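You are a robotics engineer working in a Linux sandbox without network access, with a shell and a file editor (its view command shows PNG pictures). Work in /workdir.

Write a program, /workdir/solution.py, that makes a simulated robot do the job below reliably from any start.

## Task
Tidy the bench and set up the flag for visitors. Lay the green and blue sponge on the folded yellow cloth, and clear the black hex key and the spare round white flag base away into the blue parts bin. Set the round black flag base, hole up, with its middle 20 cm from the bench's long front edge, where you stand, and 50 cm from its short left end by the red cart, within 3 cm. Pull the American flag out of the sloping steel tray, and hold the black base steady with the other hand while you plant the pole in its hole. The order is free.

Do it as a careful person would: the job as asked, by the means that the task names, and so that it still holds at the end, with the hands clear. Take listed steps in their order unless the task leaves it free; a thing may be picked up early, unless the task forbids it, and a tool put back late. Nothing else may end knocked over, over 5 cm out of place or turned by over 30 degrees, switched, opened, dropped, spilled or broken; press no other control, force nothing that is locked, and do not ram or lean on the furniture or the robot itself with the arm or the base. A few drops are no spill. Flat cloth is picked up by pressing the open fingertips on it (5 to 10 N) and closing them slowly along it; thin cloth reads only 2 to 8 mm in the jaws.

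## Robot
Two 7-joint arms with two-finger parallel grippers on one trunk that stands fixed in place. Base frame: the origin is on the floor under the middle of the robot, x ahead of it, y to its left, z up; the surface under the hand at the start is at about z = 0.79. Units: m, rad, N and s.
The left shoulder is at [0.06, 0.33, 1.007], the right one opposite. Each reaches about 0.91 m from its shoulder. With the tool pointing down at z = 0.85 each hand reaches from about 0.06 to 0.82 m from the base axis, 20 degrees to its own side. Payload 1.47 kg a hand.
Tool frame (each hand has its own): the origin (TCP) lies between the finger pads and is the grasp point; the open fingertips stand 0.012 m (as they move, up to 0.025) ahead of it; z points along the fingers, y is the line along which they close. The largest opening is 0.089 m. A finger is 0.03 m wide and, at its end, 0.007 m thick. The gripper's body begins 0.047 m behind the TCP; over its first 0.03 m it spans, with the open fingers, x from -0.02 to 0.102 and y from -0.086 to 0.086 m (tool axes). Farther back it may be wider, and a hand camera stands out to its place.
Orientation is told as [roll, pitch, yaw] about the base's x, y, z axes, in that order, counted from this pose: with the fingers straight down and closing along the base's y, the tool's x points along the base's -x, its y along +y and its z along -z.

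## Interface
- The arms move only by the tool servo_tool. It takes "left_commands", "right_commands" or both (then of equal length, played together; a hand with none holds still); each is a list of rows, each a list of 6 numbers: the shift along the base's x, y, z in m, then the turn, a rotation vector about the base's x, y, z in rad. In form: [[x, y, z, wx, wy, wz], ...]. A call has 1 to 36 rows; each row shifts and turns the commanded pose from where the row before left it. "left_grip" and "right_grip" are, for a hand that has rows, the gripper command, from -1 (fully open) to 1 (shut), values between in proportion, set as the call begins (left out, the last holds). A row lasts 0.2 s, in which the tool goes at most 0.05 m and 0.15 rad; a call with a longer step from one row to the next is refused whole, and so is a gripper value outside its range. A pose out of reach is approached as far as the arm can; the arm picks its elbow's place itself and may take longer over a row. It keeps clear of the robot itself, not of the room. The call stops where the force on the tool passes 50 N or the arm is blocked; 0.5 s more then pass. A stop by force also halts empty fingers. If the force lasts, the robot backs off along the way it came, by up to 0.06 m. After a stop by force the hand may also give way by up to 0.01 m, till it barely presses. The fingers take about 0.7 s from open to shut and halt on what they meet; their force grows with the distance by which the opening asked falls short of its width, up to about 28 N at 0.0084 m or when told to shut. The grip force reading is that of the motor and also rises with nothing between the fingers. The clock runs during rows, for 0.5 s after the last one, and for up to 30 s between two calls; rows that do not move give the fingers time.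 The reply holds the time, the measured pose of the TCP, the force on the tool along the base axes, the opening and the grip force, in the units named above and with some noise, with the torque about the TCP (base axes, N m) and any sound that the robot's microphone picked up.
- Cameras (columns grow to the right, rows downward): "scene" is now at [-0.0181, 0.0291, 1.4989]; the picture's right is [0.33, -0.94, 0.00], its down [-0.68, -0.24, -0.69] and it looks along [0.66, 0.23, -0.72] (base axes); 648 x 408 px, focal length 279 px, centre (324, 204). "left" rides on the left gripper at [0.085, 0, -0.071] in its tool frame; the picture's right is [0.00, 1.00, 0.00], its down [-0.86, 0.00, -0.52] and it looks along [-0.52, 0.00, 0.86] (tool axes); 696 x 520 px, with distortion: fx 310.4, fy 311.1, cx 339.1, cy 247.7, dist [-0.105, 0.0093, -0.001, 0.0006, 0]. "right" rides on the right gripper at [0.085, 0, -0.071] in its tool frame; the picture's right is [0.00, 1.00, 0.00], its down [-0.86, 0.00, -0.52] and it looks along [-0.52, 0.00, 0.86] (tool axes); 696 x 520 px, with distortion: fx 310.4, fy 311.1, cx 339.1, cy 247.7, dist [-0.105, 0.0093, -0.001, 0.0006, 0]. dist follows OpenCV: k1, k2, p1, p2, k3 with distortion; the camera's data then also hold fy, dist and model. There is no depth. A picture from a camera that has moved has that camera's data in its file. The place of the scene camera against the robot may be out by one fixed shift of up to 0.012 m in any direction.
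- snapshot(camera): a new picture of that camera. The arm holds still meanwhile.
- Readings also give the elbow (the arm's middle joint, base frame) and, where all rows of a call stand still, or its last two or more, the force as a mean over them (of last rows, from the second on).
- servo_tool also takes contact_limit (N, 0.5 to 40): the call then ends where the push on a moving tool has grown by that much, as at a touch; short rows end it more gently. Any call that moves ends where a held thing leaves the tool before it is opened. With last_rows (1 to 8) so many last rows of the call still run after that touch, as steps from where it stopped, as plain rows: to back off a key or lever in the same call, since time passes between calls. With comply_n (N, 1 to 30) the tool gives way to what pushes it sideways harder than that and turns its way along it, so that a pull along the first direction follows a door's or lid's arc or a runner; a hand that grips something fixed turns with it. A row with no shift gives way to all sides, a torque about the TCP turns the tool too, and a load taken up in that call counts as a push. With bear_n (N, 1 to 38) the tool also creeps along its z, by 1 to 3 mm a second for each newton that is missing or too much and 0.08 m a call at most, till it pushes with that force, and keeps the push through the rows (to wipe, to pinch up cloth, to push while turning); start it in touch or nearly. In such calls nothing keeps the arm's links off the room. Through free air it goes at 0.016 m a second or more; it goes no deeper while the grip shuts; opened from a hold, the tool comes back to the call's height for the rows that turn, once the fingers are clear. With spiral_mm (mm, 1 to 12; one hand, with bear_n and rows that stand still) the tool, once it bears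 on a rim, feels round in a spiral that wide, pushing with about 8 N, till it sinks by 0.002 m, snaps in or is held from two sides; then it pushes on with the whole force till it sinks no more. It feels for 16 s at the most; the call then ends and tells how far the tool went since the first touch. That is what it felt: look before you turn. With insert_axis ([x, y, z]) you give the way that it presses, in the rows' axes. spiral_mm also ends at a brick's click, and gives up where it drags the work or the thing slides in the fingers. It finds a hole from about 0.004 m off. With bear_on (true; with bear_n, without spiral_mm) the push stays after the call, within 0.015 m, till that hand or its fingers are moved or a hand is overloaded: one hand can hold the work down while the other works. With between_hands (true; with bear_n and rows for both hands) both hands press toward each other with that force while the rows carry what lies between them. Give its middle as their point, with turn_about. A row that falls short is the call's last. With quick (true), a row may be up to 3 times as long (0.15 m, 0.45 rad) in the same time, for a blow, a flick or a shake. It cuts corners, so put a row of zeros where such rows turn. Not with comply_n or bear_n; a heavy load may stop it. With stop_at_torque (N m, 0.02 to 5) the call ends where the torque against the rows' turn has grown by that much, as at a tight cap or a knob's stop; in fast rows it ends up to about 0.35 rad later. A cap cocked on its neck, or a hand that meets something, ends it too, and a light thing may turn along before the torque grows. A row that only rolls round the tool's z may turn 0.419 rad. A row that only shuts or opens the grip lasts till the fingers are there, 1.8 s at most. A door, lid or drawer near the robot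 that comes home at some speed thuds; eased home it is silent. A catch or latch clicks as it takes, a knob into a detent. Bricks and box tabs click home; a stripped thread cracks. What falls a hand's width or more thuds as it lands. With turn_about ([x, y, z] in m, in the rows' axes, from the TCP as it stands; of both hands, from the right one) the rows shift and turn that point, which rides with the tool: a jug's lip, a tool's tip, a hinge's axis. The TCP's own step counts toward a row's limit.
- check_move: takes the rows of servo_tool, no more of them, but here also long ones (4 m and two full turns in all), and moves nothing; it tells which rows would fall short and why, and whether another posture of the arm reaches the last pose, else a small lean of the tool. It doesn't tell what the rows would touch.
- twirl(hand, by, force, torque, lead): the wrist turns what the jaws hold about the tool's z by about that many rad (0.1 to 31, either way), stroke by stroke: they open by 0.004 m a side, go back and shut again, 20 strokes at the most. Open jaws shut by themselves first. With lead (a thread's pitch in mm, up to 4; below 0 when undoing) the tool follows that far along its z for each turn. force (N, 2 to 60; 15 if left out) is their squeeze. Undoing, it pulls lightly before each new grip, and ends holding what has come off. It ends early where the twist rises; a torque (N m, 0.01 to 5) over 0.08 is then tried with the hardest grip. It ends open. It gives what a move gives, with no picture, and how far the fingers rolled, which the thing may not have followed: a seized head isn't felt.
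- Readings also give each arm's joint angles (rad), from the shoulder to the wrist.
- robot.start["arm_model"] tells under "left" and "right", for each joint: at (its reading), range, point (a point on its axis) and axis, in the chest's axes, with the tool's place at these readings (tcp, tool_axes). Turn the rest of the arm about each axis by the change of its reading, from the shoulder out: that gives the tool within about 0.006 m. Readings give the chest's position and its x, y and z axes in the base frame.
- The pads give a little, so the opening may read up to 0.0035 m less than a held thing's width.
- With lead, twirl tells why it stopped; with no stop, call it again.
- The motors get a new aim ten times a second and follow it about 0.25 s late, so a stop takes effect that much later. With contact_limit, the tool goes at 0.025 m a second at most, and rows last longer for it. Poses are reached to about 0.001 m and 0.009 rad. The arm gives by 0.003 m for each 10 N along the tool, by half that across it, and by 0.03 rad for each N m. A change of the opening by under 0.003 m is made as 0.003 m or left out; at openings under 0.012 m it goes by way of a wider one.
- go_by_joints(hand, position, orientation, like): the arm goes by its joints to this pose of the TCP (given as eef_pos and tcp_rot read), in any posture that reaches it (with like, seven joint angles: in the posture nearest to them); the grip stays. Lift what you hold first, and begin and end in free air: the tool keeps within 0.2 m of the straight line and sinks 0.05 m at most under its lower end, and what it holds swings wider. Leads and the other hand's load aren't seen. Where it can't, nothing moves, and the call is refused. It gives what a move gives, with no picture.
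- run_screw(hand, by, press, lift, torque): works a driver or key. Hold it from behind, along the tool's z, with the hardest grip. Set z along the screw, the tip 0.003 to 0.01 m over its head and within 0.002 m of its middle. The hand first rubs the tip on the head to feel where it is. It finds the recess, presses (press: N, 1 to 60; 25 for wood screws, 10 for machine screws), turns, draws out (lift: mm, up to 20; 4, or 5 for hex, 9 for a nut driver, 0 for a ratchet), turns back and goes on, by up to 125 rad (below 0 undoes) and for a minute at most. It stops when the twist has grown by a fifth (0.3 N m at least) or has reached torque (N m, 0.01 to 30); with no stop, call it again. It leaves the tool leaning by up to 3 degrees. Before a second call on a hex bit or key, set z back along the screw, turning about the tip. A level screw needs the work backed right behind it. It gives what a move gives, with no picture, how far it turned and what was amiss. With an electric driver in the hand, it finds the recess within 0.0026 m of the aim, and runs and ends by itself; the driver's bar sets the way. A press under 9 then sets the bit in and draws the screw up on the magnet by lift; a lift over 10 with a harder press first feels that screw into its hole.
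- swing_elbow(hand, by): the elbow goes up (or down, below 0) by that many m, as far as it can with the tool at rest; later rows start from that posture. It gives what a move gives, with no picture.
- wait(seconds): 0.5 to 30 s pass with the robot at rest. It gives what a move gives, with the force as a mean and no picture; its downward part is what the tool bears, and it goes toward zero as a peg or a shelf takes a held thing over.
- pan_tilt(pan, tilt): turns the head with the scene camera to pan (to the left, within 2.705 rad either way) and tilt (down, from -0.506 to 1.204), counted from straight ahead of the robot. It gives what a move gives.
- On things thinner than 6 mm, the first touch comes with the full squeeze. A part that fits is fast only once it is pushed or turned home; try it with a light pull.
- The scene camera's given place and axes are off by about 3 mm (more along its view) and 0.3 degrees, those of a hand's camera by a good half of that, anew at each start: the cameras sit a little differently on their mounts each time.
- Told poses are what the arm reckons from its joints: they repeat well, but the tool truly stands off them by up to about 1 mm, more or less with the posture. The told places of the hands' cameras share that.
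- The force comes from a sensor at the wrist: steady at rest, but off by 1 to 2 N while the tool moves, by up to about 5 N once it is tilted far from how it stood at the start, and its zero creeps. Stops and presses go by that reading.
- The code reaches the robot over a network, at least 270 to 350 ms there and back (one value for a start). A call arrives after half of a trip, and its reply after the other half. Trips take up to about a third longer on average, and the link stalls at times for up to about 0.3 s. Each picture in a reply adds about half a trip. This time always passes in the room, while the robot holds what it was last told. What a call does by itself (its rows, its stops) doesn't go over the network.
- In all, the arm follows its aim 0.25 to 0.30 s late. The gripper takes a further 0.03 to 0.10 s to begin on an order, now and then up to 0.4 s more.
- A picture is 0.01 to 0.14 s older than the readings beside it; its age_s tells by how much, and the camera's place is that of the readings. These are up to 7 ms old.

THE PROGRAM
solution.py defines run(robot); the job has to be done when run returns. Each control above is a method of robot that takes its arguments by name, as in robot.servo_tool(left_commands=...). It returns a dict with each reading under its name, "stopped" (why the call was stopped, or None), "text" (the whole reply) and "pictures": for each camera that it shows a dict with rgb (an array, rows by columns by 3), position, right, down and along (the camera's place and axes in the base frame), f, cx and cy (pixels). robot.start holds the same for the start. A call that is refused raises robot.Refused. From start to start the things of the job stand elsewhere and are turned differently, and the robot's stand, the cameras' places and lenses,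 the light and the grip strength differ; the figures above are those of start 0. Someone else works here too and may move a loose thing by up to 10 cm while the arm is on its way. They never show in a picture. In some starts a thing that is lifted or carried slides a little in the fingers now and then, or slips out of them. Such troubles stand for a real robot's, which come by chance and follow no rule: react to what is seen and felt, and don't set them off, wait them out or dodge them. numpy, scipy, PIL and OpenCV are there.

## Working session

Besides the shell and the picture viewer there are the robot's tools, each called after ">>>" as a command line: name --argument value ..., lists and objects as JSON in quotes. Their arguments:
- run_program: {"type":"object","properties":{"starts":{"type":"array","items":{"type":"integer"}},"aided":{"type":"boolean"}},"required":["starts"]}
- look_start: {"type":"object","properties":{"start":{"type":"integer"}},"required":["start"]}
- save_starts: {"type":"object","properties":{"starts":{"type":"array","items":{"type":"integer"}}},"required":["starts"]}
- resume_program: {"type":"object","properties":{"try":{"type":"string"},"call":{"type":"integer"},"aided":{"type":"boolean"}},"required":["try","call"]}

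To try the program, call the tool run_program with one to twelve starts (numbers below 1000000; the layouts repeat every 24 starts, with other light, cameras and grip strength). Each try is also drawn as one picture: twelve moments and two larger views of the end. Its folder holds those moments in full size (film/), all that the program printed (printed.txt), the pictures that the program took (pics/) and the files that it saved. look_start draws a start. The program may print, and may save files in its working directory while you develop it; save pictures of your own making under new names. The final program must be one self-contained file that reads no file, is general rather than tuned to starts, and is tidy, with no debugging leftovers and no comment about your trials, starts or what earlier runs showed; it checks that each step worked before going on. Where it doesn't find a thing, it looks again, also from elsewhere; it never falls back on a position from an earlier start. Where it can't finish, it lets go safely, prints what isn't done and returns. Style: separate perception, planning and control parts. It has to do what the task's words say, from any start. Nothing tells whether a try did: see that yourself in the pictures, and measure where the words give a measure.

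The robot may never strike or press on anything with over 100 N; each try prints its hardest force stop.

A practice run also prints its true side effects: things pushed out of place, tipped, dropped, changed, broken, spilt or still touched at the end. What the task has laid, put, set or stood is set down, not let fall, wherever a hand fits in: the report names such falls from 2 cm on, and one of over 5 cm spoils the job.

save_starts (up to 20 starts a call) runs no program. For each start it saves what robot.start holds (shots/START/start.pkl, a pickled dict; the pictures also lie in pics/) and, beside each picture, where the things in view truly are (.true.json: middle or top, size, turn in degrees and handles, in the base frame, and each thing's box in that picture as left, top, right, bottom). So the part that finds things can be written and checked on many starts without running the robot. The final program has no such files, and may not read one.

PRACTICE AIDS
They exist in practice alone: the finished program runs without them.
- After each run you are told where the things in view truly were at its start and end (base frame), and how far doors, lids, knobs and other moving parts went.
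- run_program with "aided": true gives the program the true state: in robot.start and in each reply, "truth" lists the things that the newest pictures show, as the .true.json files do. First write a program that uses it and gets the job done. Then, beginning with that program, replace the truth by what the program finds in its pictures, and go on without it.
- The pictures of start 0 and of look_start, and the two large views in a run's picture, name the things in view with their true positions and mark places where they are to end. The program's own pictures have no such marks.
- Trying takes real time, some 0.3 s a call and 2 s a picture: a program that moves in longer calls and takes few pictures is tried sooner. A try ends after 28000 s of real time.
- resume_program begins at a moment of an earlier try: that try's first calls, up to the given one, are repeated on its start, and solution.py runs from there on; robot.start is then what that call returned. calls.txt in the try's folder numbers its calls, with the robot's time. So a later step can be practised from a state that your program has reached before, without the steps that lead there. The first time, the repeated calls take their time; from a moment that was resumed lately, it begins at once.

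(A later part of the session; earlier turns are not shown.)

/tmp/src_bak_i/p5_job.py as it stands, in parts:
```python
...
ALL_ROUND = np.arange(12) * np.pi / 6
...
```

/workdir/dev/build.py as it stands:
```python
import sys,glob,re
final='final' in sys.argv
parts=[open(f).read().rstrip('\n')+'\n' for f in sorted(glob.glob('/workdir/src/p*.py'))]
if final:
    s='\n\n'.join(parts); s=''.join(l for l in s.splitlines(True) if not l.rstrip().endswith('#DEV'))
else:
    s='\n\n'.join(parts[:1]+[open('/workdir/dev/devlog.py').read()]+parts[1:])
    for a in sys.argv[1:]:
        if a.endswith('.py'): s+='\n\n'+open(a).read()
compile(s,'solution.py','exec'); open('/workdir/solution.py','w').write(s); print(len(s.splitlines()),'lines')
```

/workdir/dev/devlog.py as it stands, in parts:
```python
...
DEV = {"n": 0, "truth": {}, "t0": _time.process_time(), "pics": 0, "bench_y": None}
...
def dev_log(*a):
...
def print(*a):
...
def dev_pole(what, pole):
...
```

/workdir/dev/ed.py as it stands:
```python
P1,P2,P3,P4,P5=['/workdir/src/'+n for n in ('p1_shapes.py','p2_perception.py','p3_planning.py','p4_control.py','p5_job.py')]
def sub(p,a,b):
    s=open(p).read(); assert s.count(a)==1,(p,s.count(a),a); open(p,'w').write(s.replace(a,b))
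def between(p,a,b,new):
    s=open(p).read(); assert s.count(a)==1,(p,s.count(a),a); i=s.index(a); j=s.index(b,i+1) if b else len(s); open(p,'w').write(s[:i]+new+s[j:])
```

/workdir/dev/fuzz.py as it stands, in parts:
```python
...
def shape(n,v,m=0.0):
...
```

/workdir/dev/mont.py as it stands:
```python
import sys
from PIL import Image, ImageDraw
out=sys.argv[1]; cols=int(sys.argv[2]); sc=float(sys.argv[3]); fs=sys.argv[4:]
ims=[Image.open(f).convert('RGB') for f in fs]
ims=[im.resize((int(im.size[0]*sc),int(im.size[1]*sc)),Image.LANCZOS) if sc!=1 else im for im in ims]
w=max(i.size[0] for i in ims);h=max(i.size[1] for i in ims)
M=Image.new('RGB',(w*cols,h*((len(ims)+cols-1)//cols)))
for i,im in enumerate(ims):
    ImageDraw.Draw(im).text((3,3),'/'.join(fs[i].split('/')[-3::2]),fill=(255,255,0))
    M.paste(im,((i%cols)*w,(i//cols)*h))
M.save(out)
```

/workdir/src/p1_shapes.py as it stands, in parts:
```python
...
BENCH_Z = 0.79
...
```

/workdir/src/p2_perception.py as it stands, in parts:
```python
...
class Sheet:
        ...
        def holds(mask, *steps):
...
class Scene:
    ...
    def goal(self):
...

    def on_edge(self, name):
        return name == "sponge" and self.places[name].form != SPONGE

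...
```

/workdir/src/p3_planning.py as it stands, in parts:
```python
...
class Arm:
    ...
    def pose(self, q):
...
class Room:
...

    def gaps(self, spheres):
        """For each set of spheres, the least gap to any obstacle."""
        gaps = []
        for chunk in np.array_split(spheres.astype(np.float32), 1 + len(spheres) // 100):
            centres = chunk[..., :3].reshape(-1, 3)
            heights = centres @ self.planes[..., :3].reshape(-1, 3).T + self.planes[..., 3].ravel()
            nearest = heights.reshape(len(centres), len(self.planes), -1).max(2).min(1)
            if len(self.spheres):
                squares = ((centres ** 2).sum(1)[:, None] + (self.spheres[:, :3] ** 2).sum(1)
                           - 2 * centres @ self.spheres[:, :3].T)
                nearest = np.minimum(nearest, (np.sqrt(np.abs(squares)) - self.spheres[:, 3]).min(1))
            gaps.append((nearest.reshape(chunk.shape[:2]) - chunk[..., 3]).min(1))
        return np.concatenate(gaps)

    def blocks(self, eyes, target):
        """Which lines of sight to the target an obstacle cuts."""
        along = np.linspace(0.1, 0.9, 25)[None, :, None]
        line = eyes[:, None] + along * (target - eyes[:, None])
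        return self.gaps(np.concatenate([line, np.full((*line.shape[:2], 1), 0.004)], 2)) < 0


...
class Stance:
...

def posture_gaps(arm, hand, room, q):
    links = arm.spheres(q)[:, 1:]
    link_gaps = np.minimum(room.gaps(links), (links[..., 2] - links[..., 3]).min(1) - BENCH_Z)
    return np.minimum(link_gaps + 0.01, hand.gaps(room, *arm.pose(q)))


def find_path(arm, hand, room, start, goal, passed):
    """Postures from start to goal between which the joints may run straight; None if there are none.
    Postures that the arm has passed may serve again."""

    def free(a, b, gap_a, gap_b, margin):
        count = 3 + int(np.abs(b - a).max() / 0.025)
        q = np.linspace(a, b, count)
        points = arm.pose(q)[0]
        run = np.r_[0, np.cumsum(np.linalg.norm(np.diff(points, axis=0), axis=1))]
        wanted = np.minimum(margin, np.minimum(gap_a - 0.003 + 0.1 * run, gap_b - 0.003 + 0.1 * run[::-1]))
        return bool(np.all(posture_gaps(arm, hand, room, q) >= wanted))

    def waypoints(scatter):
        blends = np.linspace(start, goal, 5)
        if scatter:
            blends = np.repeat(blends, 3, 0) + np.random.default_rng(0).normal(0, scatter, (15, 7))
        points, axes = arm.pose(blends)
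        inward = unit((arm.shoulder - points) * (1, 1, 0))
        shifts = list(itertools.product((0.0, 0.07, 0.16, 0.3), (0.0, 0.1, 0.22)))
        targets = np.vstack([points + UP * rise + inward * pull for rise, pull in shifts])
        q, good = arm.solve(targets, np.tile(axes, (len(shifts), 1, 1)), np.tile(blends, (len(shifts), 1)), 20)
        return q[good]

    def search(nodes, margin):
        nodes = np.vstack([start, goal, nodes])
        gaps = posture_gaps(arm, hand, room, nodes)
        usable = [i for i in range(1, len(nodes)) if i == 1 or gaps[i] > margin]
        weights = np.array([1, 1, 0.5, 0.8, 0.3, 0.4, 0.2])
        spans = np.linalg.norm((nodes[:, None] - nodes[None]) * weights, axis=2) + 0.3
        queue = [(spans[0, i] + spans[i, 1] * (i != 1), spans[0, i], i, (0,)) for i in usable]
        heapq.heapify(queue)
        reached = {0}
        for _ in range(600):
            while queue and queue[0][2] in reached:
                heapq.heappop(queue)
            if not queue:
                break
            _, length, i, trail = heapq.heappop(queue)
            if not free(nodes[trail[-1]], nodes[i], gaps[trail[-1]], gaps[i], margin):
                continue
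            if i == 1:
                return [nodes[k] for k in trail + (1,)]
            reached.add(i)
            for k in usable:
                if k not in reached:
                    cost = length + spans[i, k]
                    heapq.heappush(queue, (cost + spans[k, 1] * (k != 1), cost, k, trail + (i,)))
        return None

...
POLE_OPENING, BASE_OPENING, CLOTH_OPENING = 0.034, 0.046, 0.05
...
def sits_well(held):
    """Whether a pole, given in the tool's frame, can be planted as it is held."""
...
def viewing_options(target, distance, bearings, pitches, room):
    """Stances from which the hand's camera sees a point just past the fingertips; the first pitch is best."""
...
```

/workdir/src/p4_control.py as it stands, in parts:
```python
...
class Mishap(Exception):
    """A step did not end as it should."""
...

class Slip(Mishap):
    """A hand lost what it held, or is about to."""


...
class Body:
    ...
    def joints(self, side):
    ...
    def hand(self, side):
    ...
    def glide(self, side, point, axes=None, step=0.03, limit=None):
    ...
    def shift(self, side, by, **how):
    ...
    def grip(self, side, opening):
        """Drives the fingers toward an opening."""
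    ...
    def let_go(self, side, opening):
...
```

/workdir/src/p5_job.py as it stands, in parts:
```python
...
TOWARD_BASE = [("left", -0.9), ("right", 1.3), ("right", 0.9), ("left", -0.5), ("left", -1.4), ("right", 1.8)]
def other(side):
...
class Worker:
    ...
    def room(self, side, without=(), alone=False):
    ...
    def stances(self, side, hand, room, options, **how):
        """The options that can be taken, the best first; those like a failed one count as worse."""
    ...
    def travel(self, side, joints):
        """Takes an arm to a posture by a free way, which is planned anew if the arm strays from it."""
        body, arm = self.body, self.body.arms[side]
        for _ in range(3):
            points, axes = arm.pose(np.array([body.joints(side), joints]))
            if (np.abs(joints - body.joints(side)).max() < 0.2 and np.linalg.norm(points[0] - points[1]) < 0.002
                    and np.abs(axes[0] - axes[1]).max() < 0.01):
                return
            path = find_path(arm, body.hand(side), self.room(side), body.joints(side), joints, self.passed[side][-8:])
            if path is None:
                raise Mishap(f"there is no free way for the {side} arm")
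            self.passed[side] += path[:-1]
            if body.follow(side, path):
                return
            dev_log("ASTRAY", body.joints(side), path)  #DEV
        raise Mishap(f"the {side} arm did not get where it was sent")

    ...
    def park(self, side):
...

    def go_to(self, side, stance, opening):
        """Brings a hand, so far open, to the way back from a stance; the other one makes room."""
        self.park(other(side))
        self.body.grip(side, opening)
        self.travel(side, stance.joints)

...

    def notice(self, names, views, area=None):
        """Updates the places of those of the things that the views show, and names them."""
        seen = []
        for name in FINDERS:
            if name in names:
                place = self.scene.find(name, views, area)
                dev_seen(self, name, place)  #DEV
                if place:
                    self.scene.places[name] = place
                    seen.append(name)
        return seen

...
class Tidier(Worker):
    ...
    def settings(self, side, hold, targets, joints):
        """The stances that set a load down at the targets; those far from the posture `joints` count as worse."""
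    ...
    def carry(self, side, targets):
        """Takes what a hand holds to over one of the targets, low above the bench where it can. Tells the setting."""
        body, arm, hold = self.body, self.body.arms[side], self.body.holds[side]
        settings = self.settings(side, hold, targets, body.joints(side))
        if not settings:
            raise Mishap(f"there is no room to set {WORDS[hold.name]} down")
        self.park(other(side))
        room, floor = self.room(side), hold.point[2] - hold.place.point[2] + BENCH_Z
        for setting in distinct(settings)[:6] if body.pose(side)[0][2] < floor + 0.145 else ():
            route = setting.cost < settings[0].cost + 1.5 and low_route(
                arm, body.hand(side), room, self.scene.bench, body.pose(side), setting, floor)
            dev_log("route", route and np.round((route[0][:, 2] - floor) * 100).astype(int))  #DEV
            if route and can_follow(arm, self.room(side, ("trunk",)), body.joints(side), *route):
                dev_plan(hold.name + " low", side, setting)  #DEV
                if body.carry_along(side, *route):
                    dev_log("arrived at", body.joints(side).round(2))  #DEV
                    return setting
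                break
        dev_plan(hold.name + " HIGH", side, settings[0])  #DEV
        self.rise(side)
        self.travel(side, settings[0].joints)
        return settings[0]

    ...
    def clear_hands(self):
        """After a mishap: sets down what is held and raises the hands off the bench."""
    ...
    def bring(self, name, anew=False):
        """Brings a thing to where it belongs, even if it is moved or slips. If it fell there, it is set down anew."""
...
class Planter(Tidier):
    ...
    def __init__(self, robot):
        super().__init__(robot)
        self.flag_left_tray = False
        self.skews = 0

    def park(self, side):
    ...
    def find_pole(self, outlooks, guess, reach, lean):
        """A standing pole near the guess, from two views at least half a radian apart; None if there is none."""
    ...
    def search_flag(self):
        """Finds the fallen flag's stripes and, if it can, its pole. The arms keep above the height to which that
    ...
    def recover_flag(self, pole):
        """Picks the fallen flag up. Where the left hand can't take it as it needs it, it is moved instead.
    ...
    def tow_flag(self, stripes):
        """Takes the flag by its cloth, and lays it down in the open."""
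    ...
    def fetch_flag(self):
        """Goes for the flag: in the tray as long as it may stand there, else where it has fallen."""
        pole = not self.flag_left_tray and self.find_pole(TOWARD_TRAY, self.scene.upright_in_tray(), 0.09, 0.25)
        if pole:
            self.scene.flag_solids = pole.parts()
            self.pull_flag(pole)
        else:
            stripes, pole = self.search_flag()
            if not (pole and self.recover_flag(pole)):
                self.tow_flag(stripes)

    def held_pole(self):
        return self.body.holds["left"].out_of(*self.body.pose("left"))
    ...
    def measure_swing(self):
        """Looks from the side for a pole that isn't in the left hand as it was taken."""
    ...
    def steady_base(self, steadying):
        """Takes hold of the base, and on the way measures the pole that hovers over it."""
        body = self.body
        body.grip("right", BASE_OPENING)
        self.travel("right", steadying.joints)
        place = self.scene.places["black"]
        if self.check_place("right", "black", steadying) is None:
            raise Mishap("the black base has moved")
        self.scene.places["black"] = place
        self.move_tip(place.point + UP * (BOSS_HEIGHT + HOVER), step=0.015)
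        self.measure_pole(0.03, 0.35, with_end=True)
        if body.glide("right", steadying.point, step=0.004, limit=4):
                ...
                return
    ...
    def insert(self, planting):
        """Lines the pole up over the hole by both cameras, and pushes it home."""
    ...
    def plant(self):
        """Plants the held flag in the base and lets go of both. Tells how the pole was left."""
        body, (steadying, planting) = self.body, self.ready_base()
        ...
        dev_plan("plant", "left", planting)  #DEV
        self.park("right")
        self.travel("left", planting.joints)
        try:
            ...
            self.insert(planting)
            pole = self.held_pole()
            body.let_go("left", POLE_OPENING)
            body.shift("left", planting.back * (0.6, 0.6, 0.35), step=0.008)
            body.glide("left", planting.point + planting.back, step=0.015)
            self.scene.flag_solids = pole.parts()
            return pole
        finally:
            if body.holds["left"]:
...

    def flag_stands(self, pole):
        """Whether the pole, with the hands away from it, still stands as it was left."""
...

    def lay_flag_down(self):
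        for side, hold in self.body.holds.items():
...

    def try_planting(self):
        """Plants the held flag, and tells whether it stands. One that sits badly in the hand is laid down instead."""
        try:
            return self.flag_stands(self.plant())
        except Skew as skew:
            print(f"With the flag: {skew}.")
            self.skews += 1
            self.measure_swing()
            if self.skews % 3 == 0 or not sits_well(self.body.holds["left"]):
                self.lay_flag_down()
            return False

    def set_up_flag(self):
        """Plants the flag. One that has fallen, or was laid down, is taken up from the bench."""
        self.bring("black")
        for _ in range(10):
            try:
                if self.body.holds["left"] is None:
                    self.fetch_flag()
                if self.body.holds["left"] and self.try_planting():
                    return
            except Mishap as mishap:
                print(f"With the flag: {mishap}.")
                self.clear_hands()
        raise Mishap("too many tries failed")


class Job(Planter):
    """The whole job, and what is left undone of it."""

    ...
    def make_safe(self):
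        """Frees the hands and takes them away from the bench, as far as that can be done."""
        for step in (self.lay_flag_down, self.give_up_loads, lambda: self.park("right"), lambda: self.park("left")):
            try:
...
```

```bash
cd /workdir; grep -E "^\[(15[2-9]|16[0-9]|18[2-9]|19[0-3])\]" runs/078_start351/log.txt | cut -c1-210; python3 dev/show.py 078 351 0.6 3 157 159 161 165 169 193 2>&1 | tail -3
```

```text
[152]    servo l  p [0.5409 0.1387 1.1083] w 0.0048 gf 26.1 F [ 3.5 -0.2 -0.3] t 394.1 cpu 76  
[152] PLAN steady right  cost 1.75 [ 0.413  -0.0743  0.837 ] z [ 0.56 -0.47 -0.68] x [-0.52  0.44 -0.73] back [-0.0421  0.0354  0.08  ] q [ 0.18  0.12  0.97  2.23 -0.92  1.31 -0.8 ]
[152] PLAN plant left  cost 0.94 [ 0.4229 -0.0729  0.9047] z [-0.65 -0.37 -0.67] x [ 0.58  0.32 -0.75] back [0.0736 0.0425 0.085 ] q [0.39 0.73 0.02 1.07 0.66 1.86 0.94]
[153]    go_by l  p [ 0.4962 -0.0312  0.9897] w 0.0048 gf 26.0 F [-1.7 -0.1  0.8] t 396.9 cpu 76  
[154]    servo r {'right_grip': -0.03} p [ 0.3297 -0.5699  1.157 ] w 0.0465 gf 0.1 F [ 0.6 -0.1  0. ] t 399.5 cpu 76  
[155]    go_by r  p [ 0.3584 -0.2294  0.9672] w 0.0465 gf 0.1 F [ 2.5  0.7 -2.5] t 401.6 cpu 76  
[156]    go_by r  p [ 0.3707 -0.0389  0.917 ] w 0.0465 gf 0.0 F [ 1.7  0.9 -2.3] t 403.3 cpu 76  
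[157]    snap right
[157] seen black [ 0.4153 -0.074   0.79  ] yaw 0 q 0.68 None err [0.3 2. ] tyaw -105.0 tilt 0
[158]    servo l  p [ 0.423  -0.0731  0.9893] w 0.0048 gf 26.5 F [-1.1 -0.5  0.8] t 405.9 cpu 76  
[159]    snap left
[160]    snap right
[160] pole line rival 0.0004 0.045 0.68 seen 0.066 off 0.0006 slope -0.009
[160] pole line rival 0.0 0.0391 0.59 seen 0.066 off -0.0006 slope -0.02
[160] tip 0.74 0.001 00000000000111111111111000000000000004777777777777777777777777777777777777
[160] pole held [ 0.4161 -0.077   0.8829] [-0.0254 -0.0037  0.9997] centre [ 0.4126 -0.0775  1.0219] truth ([0.413, -0.079, 1.019], 1) [0.415, -0.076, 0.797]
[161]    servo r {'contact_limit': 4} p [ 0.4129 -0.0744  0.8373] w 0.0465 gf 0.1 F [ 1.6  0.8 -1.8] t 412.8 cpu 77  
[162]    servo r {'right_grip': 1.0} p [ 0.4135 -0.0737  0.8375] w 0.016 gf 27.8 F [2.3 0.4 0.6] t 414.8 cpu 77  
[163]    snap right
[164]    servo l  p [ 0.4965 -0.0278  0.9902] w 0.0048 gf 25.8 F [-1.5 -0.1  0.7] t 417.5 cpu 77  
[165]    snap left
[165] base in sight 0.7916666666666666
[165] base line 0.001 peak 2.15
[165] base line -0.0047 peak 3.23
[165] base line -0.0001 peak 1.47
[165] base line 0.0003 peak 2.26
[165] seen black [ 0.4125 -0.0728  0.79  ] yaw 0 q 0.79 None err [0.5 1.2] tyaw -123.0 tilt 0
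[166]    servo l  p [ 0.4216 -0.0686  0.9892] w 0.0048 gf 26.5 F [-1.8  0.1  1.1] t 420.6 cpu 77  
[167]    servo l {'contact_limit': 3} p [ 0.4224 -0.0687  0.9381] w 0.0048 gf 25.5 F [-1.6 -0.1  0.7] t 424.0 cpu 77  
[168]    snap left
[169]    snap right
[169] pole line rival 0.0 0.0332 0.5 seen 0.066 off -0.0002 slope -0.002
[169] pole line rival 0.0 0.0298 0.74 seen 0.04 off 0.0005 slope -0.01
[169] pole held [ 0.4133 -0.0719  0.832 ] [-0.0088 -0.0097  0.9999] centre [ 0.4121 -0.0732  0.971 ] truth ([0.413, -0.074, 0.968], 1) [0.412, -0.074, 0.797]
[182]    servo l  p [ 0.4225 -0.0689  0.9336] w 0.0048 gf 26.1 F [-1.8 -0.2  0.9] t 441.1 cpu 78  
[183]    servo l {'contact_limit': 2} p [ 0.4226 -0.0685  0.9239] w 0.0048 gf 26.3 F [-1.6  0.1  0.9] t 443.9 cpu 78  
[183] tap [ 0.4012 -0.1352 -4.1163]
[184]    servo l {'contact_limit': 5} p [ 0.423  -0.0686  0.9067] w 0.0048 gf 26.1 F [-1.7 -0.2  2. ] t 447.8 cpu 78 STOP stopped in row 15 (left hand): the force on the tool changed by as much as was asked; th
[184] depth 0.02398927078530677 True
[185]    servo l {'left_grip': 0.24} p [ 0.4231 -0.0687  0.9067] w 0.0339 gf 0.0 F [-1.1 -0.7  1.1] t 449.8 cpu 78  
[186]    servo l  p [ 0.4667 -0.0428  0.9362] w 0.0339 gf 0.0 F [-1.5 -0.5  0.9] t 452.2 cpu 78  
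[187]    servo l  p [ 0.4971 -0.0305  0.9901] w 0.0339 gf 0.0 F [-1.6 -0.2  1.2] t 454.0 cpu 78  
[188]    servo r {'right_grip': -0.03} p [ 0.4129 -0.0735  0.8377] w 0.0459 gf 0.1 F [ 1.8  0.9 -2.1] t 456.0 cpu 78  
[189]    servo r  p [ 0.3965 -0.0591  0.8495] w 0.0459 gf 0.0 F [ 1.4  0.5 -2.4] t 458.0 cpu 78  
[190]    servo r  p [ 0.371  -0.0391  0.9178] w 0.0459 gf 0.1 F [ 1.5  0.6 -2.2] t 459.8 cpu 78  
[190] PRINT With the flag: there is no free way for the right arm.
[191]    go_by r  p [ 0.3306 -0.5696  1.1562] w 0.0459 gf 0.1 F [ 0.5  0.  -0.2] t 465.7 cpu 81  
[192]    go_by l  p [0.4834 0.042  1.0981] w 0.0339 gf 0.1 F [-0.2 -0.1 -0.1] t 467.4 cpu 81  
[193]    snap left
[193] stripes [0.] left [ 0.2438 -0.3056  0.82  ]
    fs=[m[int(n)] for n in args[2:]]; print(fs)
        ~^^^^^^^^
KeyError: 161
```

View /workdir/runs/078_start351/film.png

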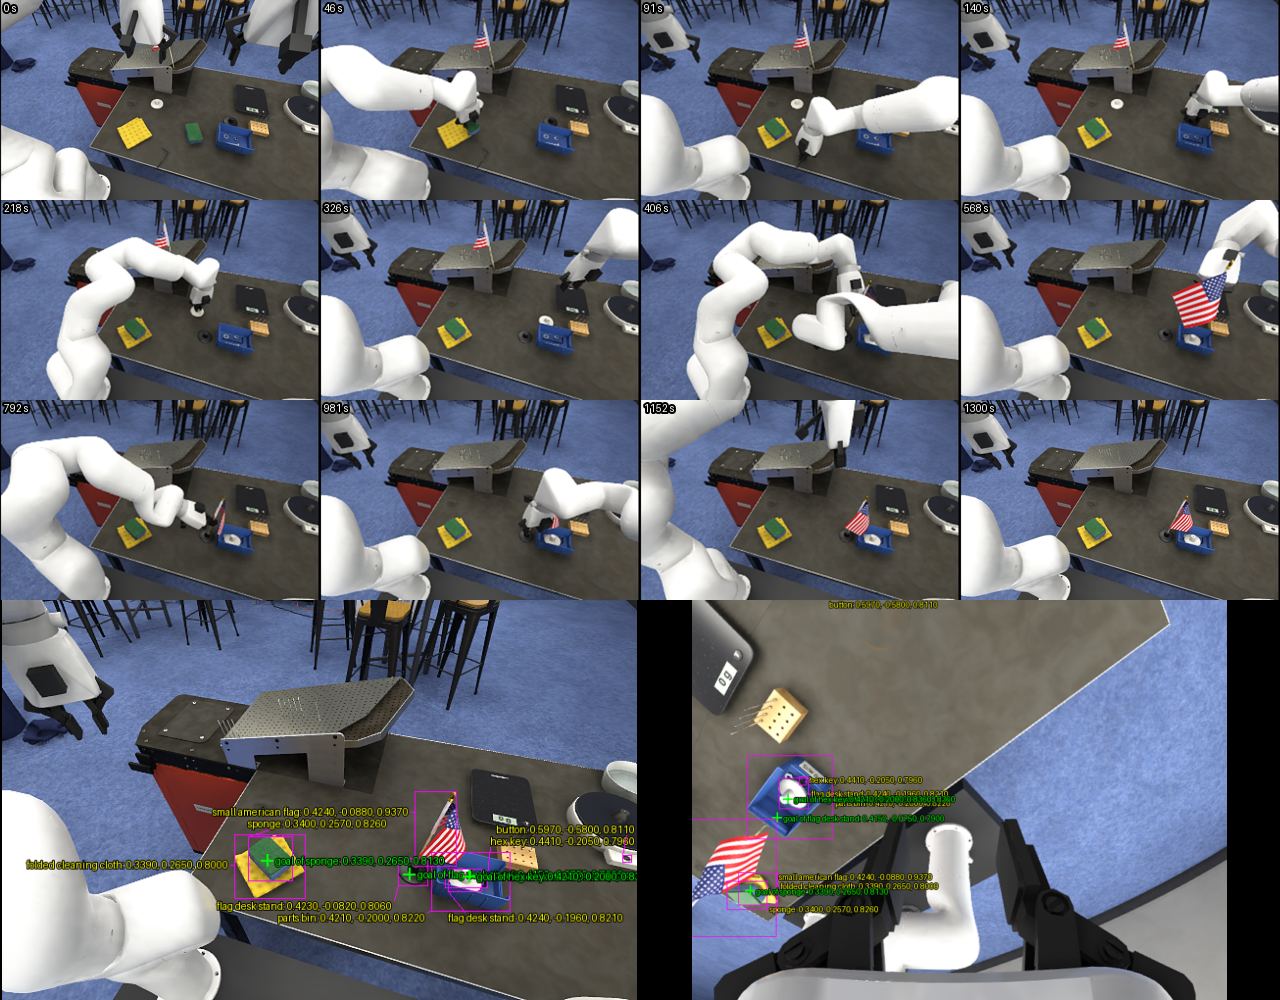

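```bash
cd /workdir; cp -r src /tmp/src_bak_l; python3 - <<'E'
import sys; sys.path.insert(0,'dev')
from ed import *
between(P3,"    def gaps(self, spheres):","    def blocks(",'''    def each_gap(self, spheres):
        """For each set of spheres, the gap to each solid and to the nearest of the room's spheres."""
        gaps = []
        for chunk in np.array_split(spheres.astype(np.float32), 1 + len(spheres) // 100):
            centres = chunk[..., :3].reshape(-1, 3)
            heights = centres @ self.planes[..., :3].reshape(-1, 3).T + self.planes[..., 3].ravel()
            distances = heights.reshape(len(centres), len(self.planes), -1).max(2)
            if len(self.spheres):
                squares = ((centres ** 2).sum(1)[:, None] + (self.spheres[:, :3] ** 2).sum(1)
                           - 2 * centres @ self.spheres[:, :3].T)
                distances = np.c_[distances, (np.sqrt(np.abs(squares)) - self.spheres[:, 3]).min(1)]
            gaps.append((distances.reshape(*chunk.shape[:2], -1) - chunk[..., 3:]).min(1))
        return np.concatenate(gaps)

    def gaps(self, spheres):
        return self.each_gap(spheres).min(1)

''')
between(P3,"def posture_gaps(","    def waypoints(",'''def posture_gaps(arm, hand, room, q):
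    """For each posture, the gap to each obstacle and to the bench. The links' spheres are generous."""
    spheres = np.concatenate([arm.spheres(q)[:, 1:] - (0, 0, 0, 0.01), *hand.spheres(*arm.pose(q))], 1)
    return np.c_[room.each_gap(spheres), (spheres[..., 2] - spheres[..., 3]).min(1) - BENCH_Z]


def find_path(arm, hand, room, start, goal, passed):
    """Postures from start to goal between which the joints may run straight; None if there are none.
    An obstacle that is near at one end may be near on the way from it. Postures that the arm has passed serve again."""

    def free(a, b, gap_a, gap_b, margin):
        count = 3 + int(np.abs(b - a).max() / 0.025)
        q = np.linspace(a, b, count)
        points = arm.pose(q)[0]
        run = np.r_[0, np.cumsum(np.linalg.norm(np.diff(points, axis=0), axis=1))][:, None]
        wanted = np.minimum(margin, np.minimum(gap_a + 0.1 * run, gap_b + 0.1 * (run[-1] - run)) - 0.003)
        return bool(np.all(posture_gaps(arm, hand, room, q) >= wanted))

''')
sub(P3,"if i == 1 or gaps[i] > margin]","if i == 1 or gaps[i].min() > margin]")
sub(P4,'''class Slip(Mishap):''','''class NoWay(Mishap):
    """No free way was found for an arm."""


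class Slip(Mishap):''')
sub(P5,'raise Mishap(f"there is no free way','raise NoWay(f"there is no free way')
between(P5,"    def go_to(self, side, stance, opening):","    def notice(",'''    def make_room(self, side):
        """Parks the other arm. Where this one is in its way, this one goes first."""
        try:
            self.park(other(side))
        except NoWay:
            self.park(side)
            self.park(other(side))

    def approach(self, side, stance):
        """Takes an arm to the end of the way back from a stance, which counts as failed if it can't."""
        try:
            self.travel(side, stance.joints)
        except NoWay:
            self.failed.append(stance)
            raise

    def go_to(self, side, stance, opening):
        """Brings a hand, so far open, near a stance; the other one makes room."""
        self.make_room(side)
        self.body.grip(side, opening)
        self.approach(side, stance)

    def aim(self, target, sides, bearings=ALL_ROUND, pitches=(-8, 10, 30, 50), distance=0.36, alone=True):
        """Brings one of the hands' cameras to bear on a point, as a rule with the other arm out of the way.
        Tells which, or None if none can."""
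        choices = []
        for side in sides:
            options = viewing_options(target, distance, bearings, pitches, self.room(side, ("flag",), True))
            choices += [(stance.cost + 0.15 * np.abs(stance.joints - self.body.joints(side)).max(), side, stance)
                        for stance in self.stances(side, self.body.hand(side), self.room(side, alone=alone), options)]
        for _, side, stance in sorted(choices, key=lambda choice: choice[0])[:3]:
            with suppress(NoWay):
                if alone:
                    self.make_room(side)
                self.approach(side, stance)
                return side
            dev_log("AIM NO WAY", side)  #DEV
        return None

''')
sub(P5,'''        self.travel(side, settings[0].joints)
        return settings[0]''','''        self.approach(side, settings[0])
        return settings[0]''')
sub(P5,'''        self.travel("right", steadying.joints)''','''        self.approach("right", steadying)''')
sub(P5,'''        self.park("right")
        self.travel("left", planting.joints)''','''        self.make_room("left")
        self.approach("left", planting)''')
sub(P5,'''        self.flag_left_tray = False
        self.skews = 0''','''        self.flag_left_tray = False
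        self.planted = None
        self.skews = 0''')
sub(P5,'''            stripes, pole = self.search_flag()
            if not (pole and self.recover_flag(pole)):
                self.tow_flag(stripes)''','''            stripes, pole = self.search_flag()
            if pole and self.scene.is_planted(pole):
                self.planted = pole
            elif not (pole and self.recover_flag(pole)):
                self.tow_flag(stripes)''')
sub(P5,'''"""Plants the held flag in the base and lets go of both. Tells how the pole was left."""''','''"""Plants the held flag in the base and lets go of both."""''')
sub(P5,'''            pole = self.held_pole()
            body.let_go("left", POLE_OPENING)
            body.shift("left", planting.back * (0.6, 0.6, 0.35), step=0.008)
            body.glide("left", planting.point + planting.back, step=0.015)
            self.scene.flag_solids = pole.parts()
            return pole
''','''            self.planted, self.scene.flag_solids = self.held_pole(), self.held_pole().parts()
            body.let_go("left", POLE_OPENING)
            body.shift("left", planting.back * (0.6, 0.6, 0.35), step=0.008)
            body.glide("left", planting.point + planting.back, step=0.015)
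''')
between(P5,"    def flag_stands(self, pole):","    def lay_flag_down(",'''    def flag_stands(self):
        """Whether the planted pole, with the hands away from it, still stands in its place."""
        seen = self.find_pole(TOWARD_BASE, self.planted, 0.02, 0.15)
        dev_pole("standing", seen or self.planted)  #DEV
        self.planted = seen if seen and self.scene.is_planted(seen) else None
        return self.planted is not None

''')
between(P5,"    def try_planting(self):","class Job(",'''    def try_planting(self):
        """Plants the held flag. One that sits badly in the hand is laid down instead."""
        try:
            self.plant()
        except Skew as skew:
            print(f"With the flag: {skew}.")
            self.skews += 1
            self.measure_swing()
            if self.skews % 3 == 0 or not sits_well(self.body.holds["left"]):
                self.lay_flag_down()

    def set_up_flag(self):
        """Plants the flag. One that has fallen, or was laid down, is taken up from the bench."""
        self.bring("black")
        for _ in range(10):
            try:
                if not (self.body.holds["left"] or self.planted):
                    self.fetch_flag()
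                if self.body.holds["left"]:
                    self.try_planting()
                if self.planted and self.flag_stands():
                    return
            except Mishap as mishap:
                print(f"With the flag: {mishap}.")
                self.clear_hands()
        raise Mishap("too many tries failed")


''')
sub(P5,'''        for step in (self.lay_flag_down, self.give_up_loads, lambda: self.park("right"), lambda: self.park("left")):''','''        for step in (self.lay_flag_down, self.give_up_loads, lambda: self.make_room("left"), lambda: self.park("left")):''')
sub(P2,'''    def on_edge(self, name):''','''    def is_planted(self, pole):
        """Whether a pole stands upright at the goal, as it only can in the base."""
        return pole.axis[2] > 0.985 and np.linalg.norm((pole.tip - self.goal())[:2]) < 0.025

    def on_edge(self, name):''')
E
python3 dev/build.py; grep -n "park(other" src/p5_job.py; cat dev/exp16.py; cat dev/queue.json; sed -n 140,160p runs/078_start351/calls.txt | tr '\n' ';'
```

```text
2893 lines
91:            self.park(other(side))
94:            self.park(other(side))
327:        self.park(other(side))
def run(robot):
    """Practice: the flag is let go over the tray; the arguments come from a queue."""
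    import json
    q = json.load(open("/workdir/dev/queue.json")); args = q.pop(0); json.dump(q, open("/workdir/dev/queue.json", "w"))
    print(args)
    job = dev_resume(robot, Job, args.get("start", 11)); sc, body = job.scene, job.body
    sc.places.pop("key", None); sc.places.pop("white", None)
    sc.places["sponge"] = Place(sc.places["cloth"].point + UP * CLOTH[2], 0.0, 1.0, SPONGE)
    sc.places["black"] = Place(sc.goal())
    job.undone = {"flag": "no"}
    if "pull" in args:
        body.shift("left", unit(TRAY_NORMAL) * args["pull"], step=0.004)
        if args.get("out"): body.shift("left", -args["out"] * heading(sc.bench.yaw + args.get("dir", 0.4)), step=0.015)
        body.grip("left", POLE_OPENING); body.shift("left", -0.07 * unit(body.pose("left")[1][:, 2] * (1, 1, 0.5)), step=0.005, limit=6)
    job.flag_left_tray = args.get("pull", args.get("left", 0)) >= 0.06
    if job.flag_left_tray: sc.flag_solids = []
    if args.get("look"):
        try: job.search_flag()
        except Mishap as m: print(m)
        t = DEV["truth"].get("flag"); print(t, t and sc.bench.to_local(t["centre"]))
    else:
        job.attempt(("flag",)); job.make_safe(); print(job.undone)
[]140 360.1 s snapshot;141 363.5 s go_by_joints;142 366.5 s go_by_joints;143 366.8 s snapshot;144 372.6 s go_by_joints;145 372.9 s snapshot;146 375.2 s servo_tool;147 380.6 s go_by_joints;148 380.9 s snapshot;149 385.5 s servo_tool;150 387.5 s servo_tool;151 391.3 s servo_tool;152 394.1 s servo_tool;153 396.9 s go_by_joints;154 399.5 s servo_tool;155 401.6 s go_by_joints;156 403.3 s go_by_joints;157 403.6 s snapshot;158 405.9 s servo_tool;159 406.2 s snapshot;160 406.7 s snapshot;
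```

```bash
cd /workdir; ls; wc -l src/*; python3 dev/build.py; ls runs | tail -15
```

```text
dev
pics
runs
shots
solution.py
src
start0
   243 src/p1_shapes.py
   791 src/p2_perception.py
   707 src/p3_planning.py
   160 src/p4_control.py
   919 src/p5_job.py
  2820 total
2893 lines
074_start19
074_start23
077_start19
078_start348
078_start349
078_start350
078_start351
078_start352
078_start353
078_start354
078_start355
078_start356
078_start357
078_start358
078_start359
```

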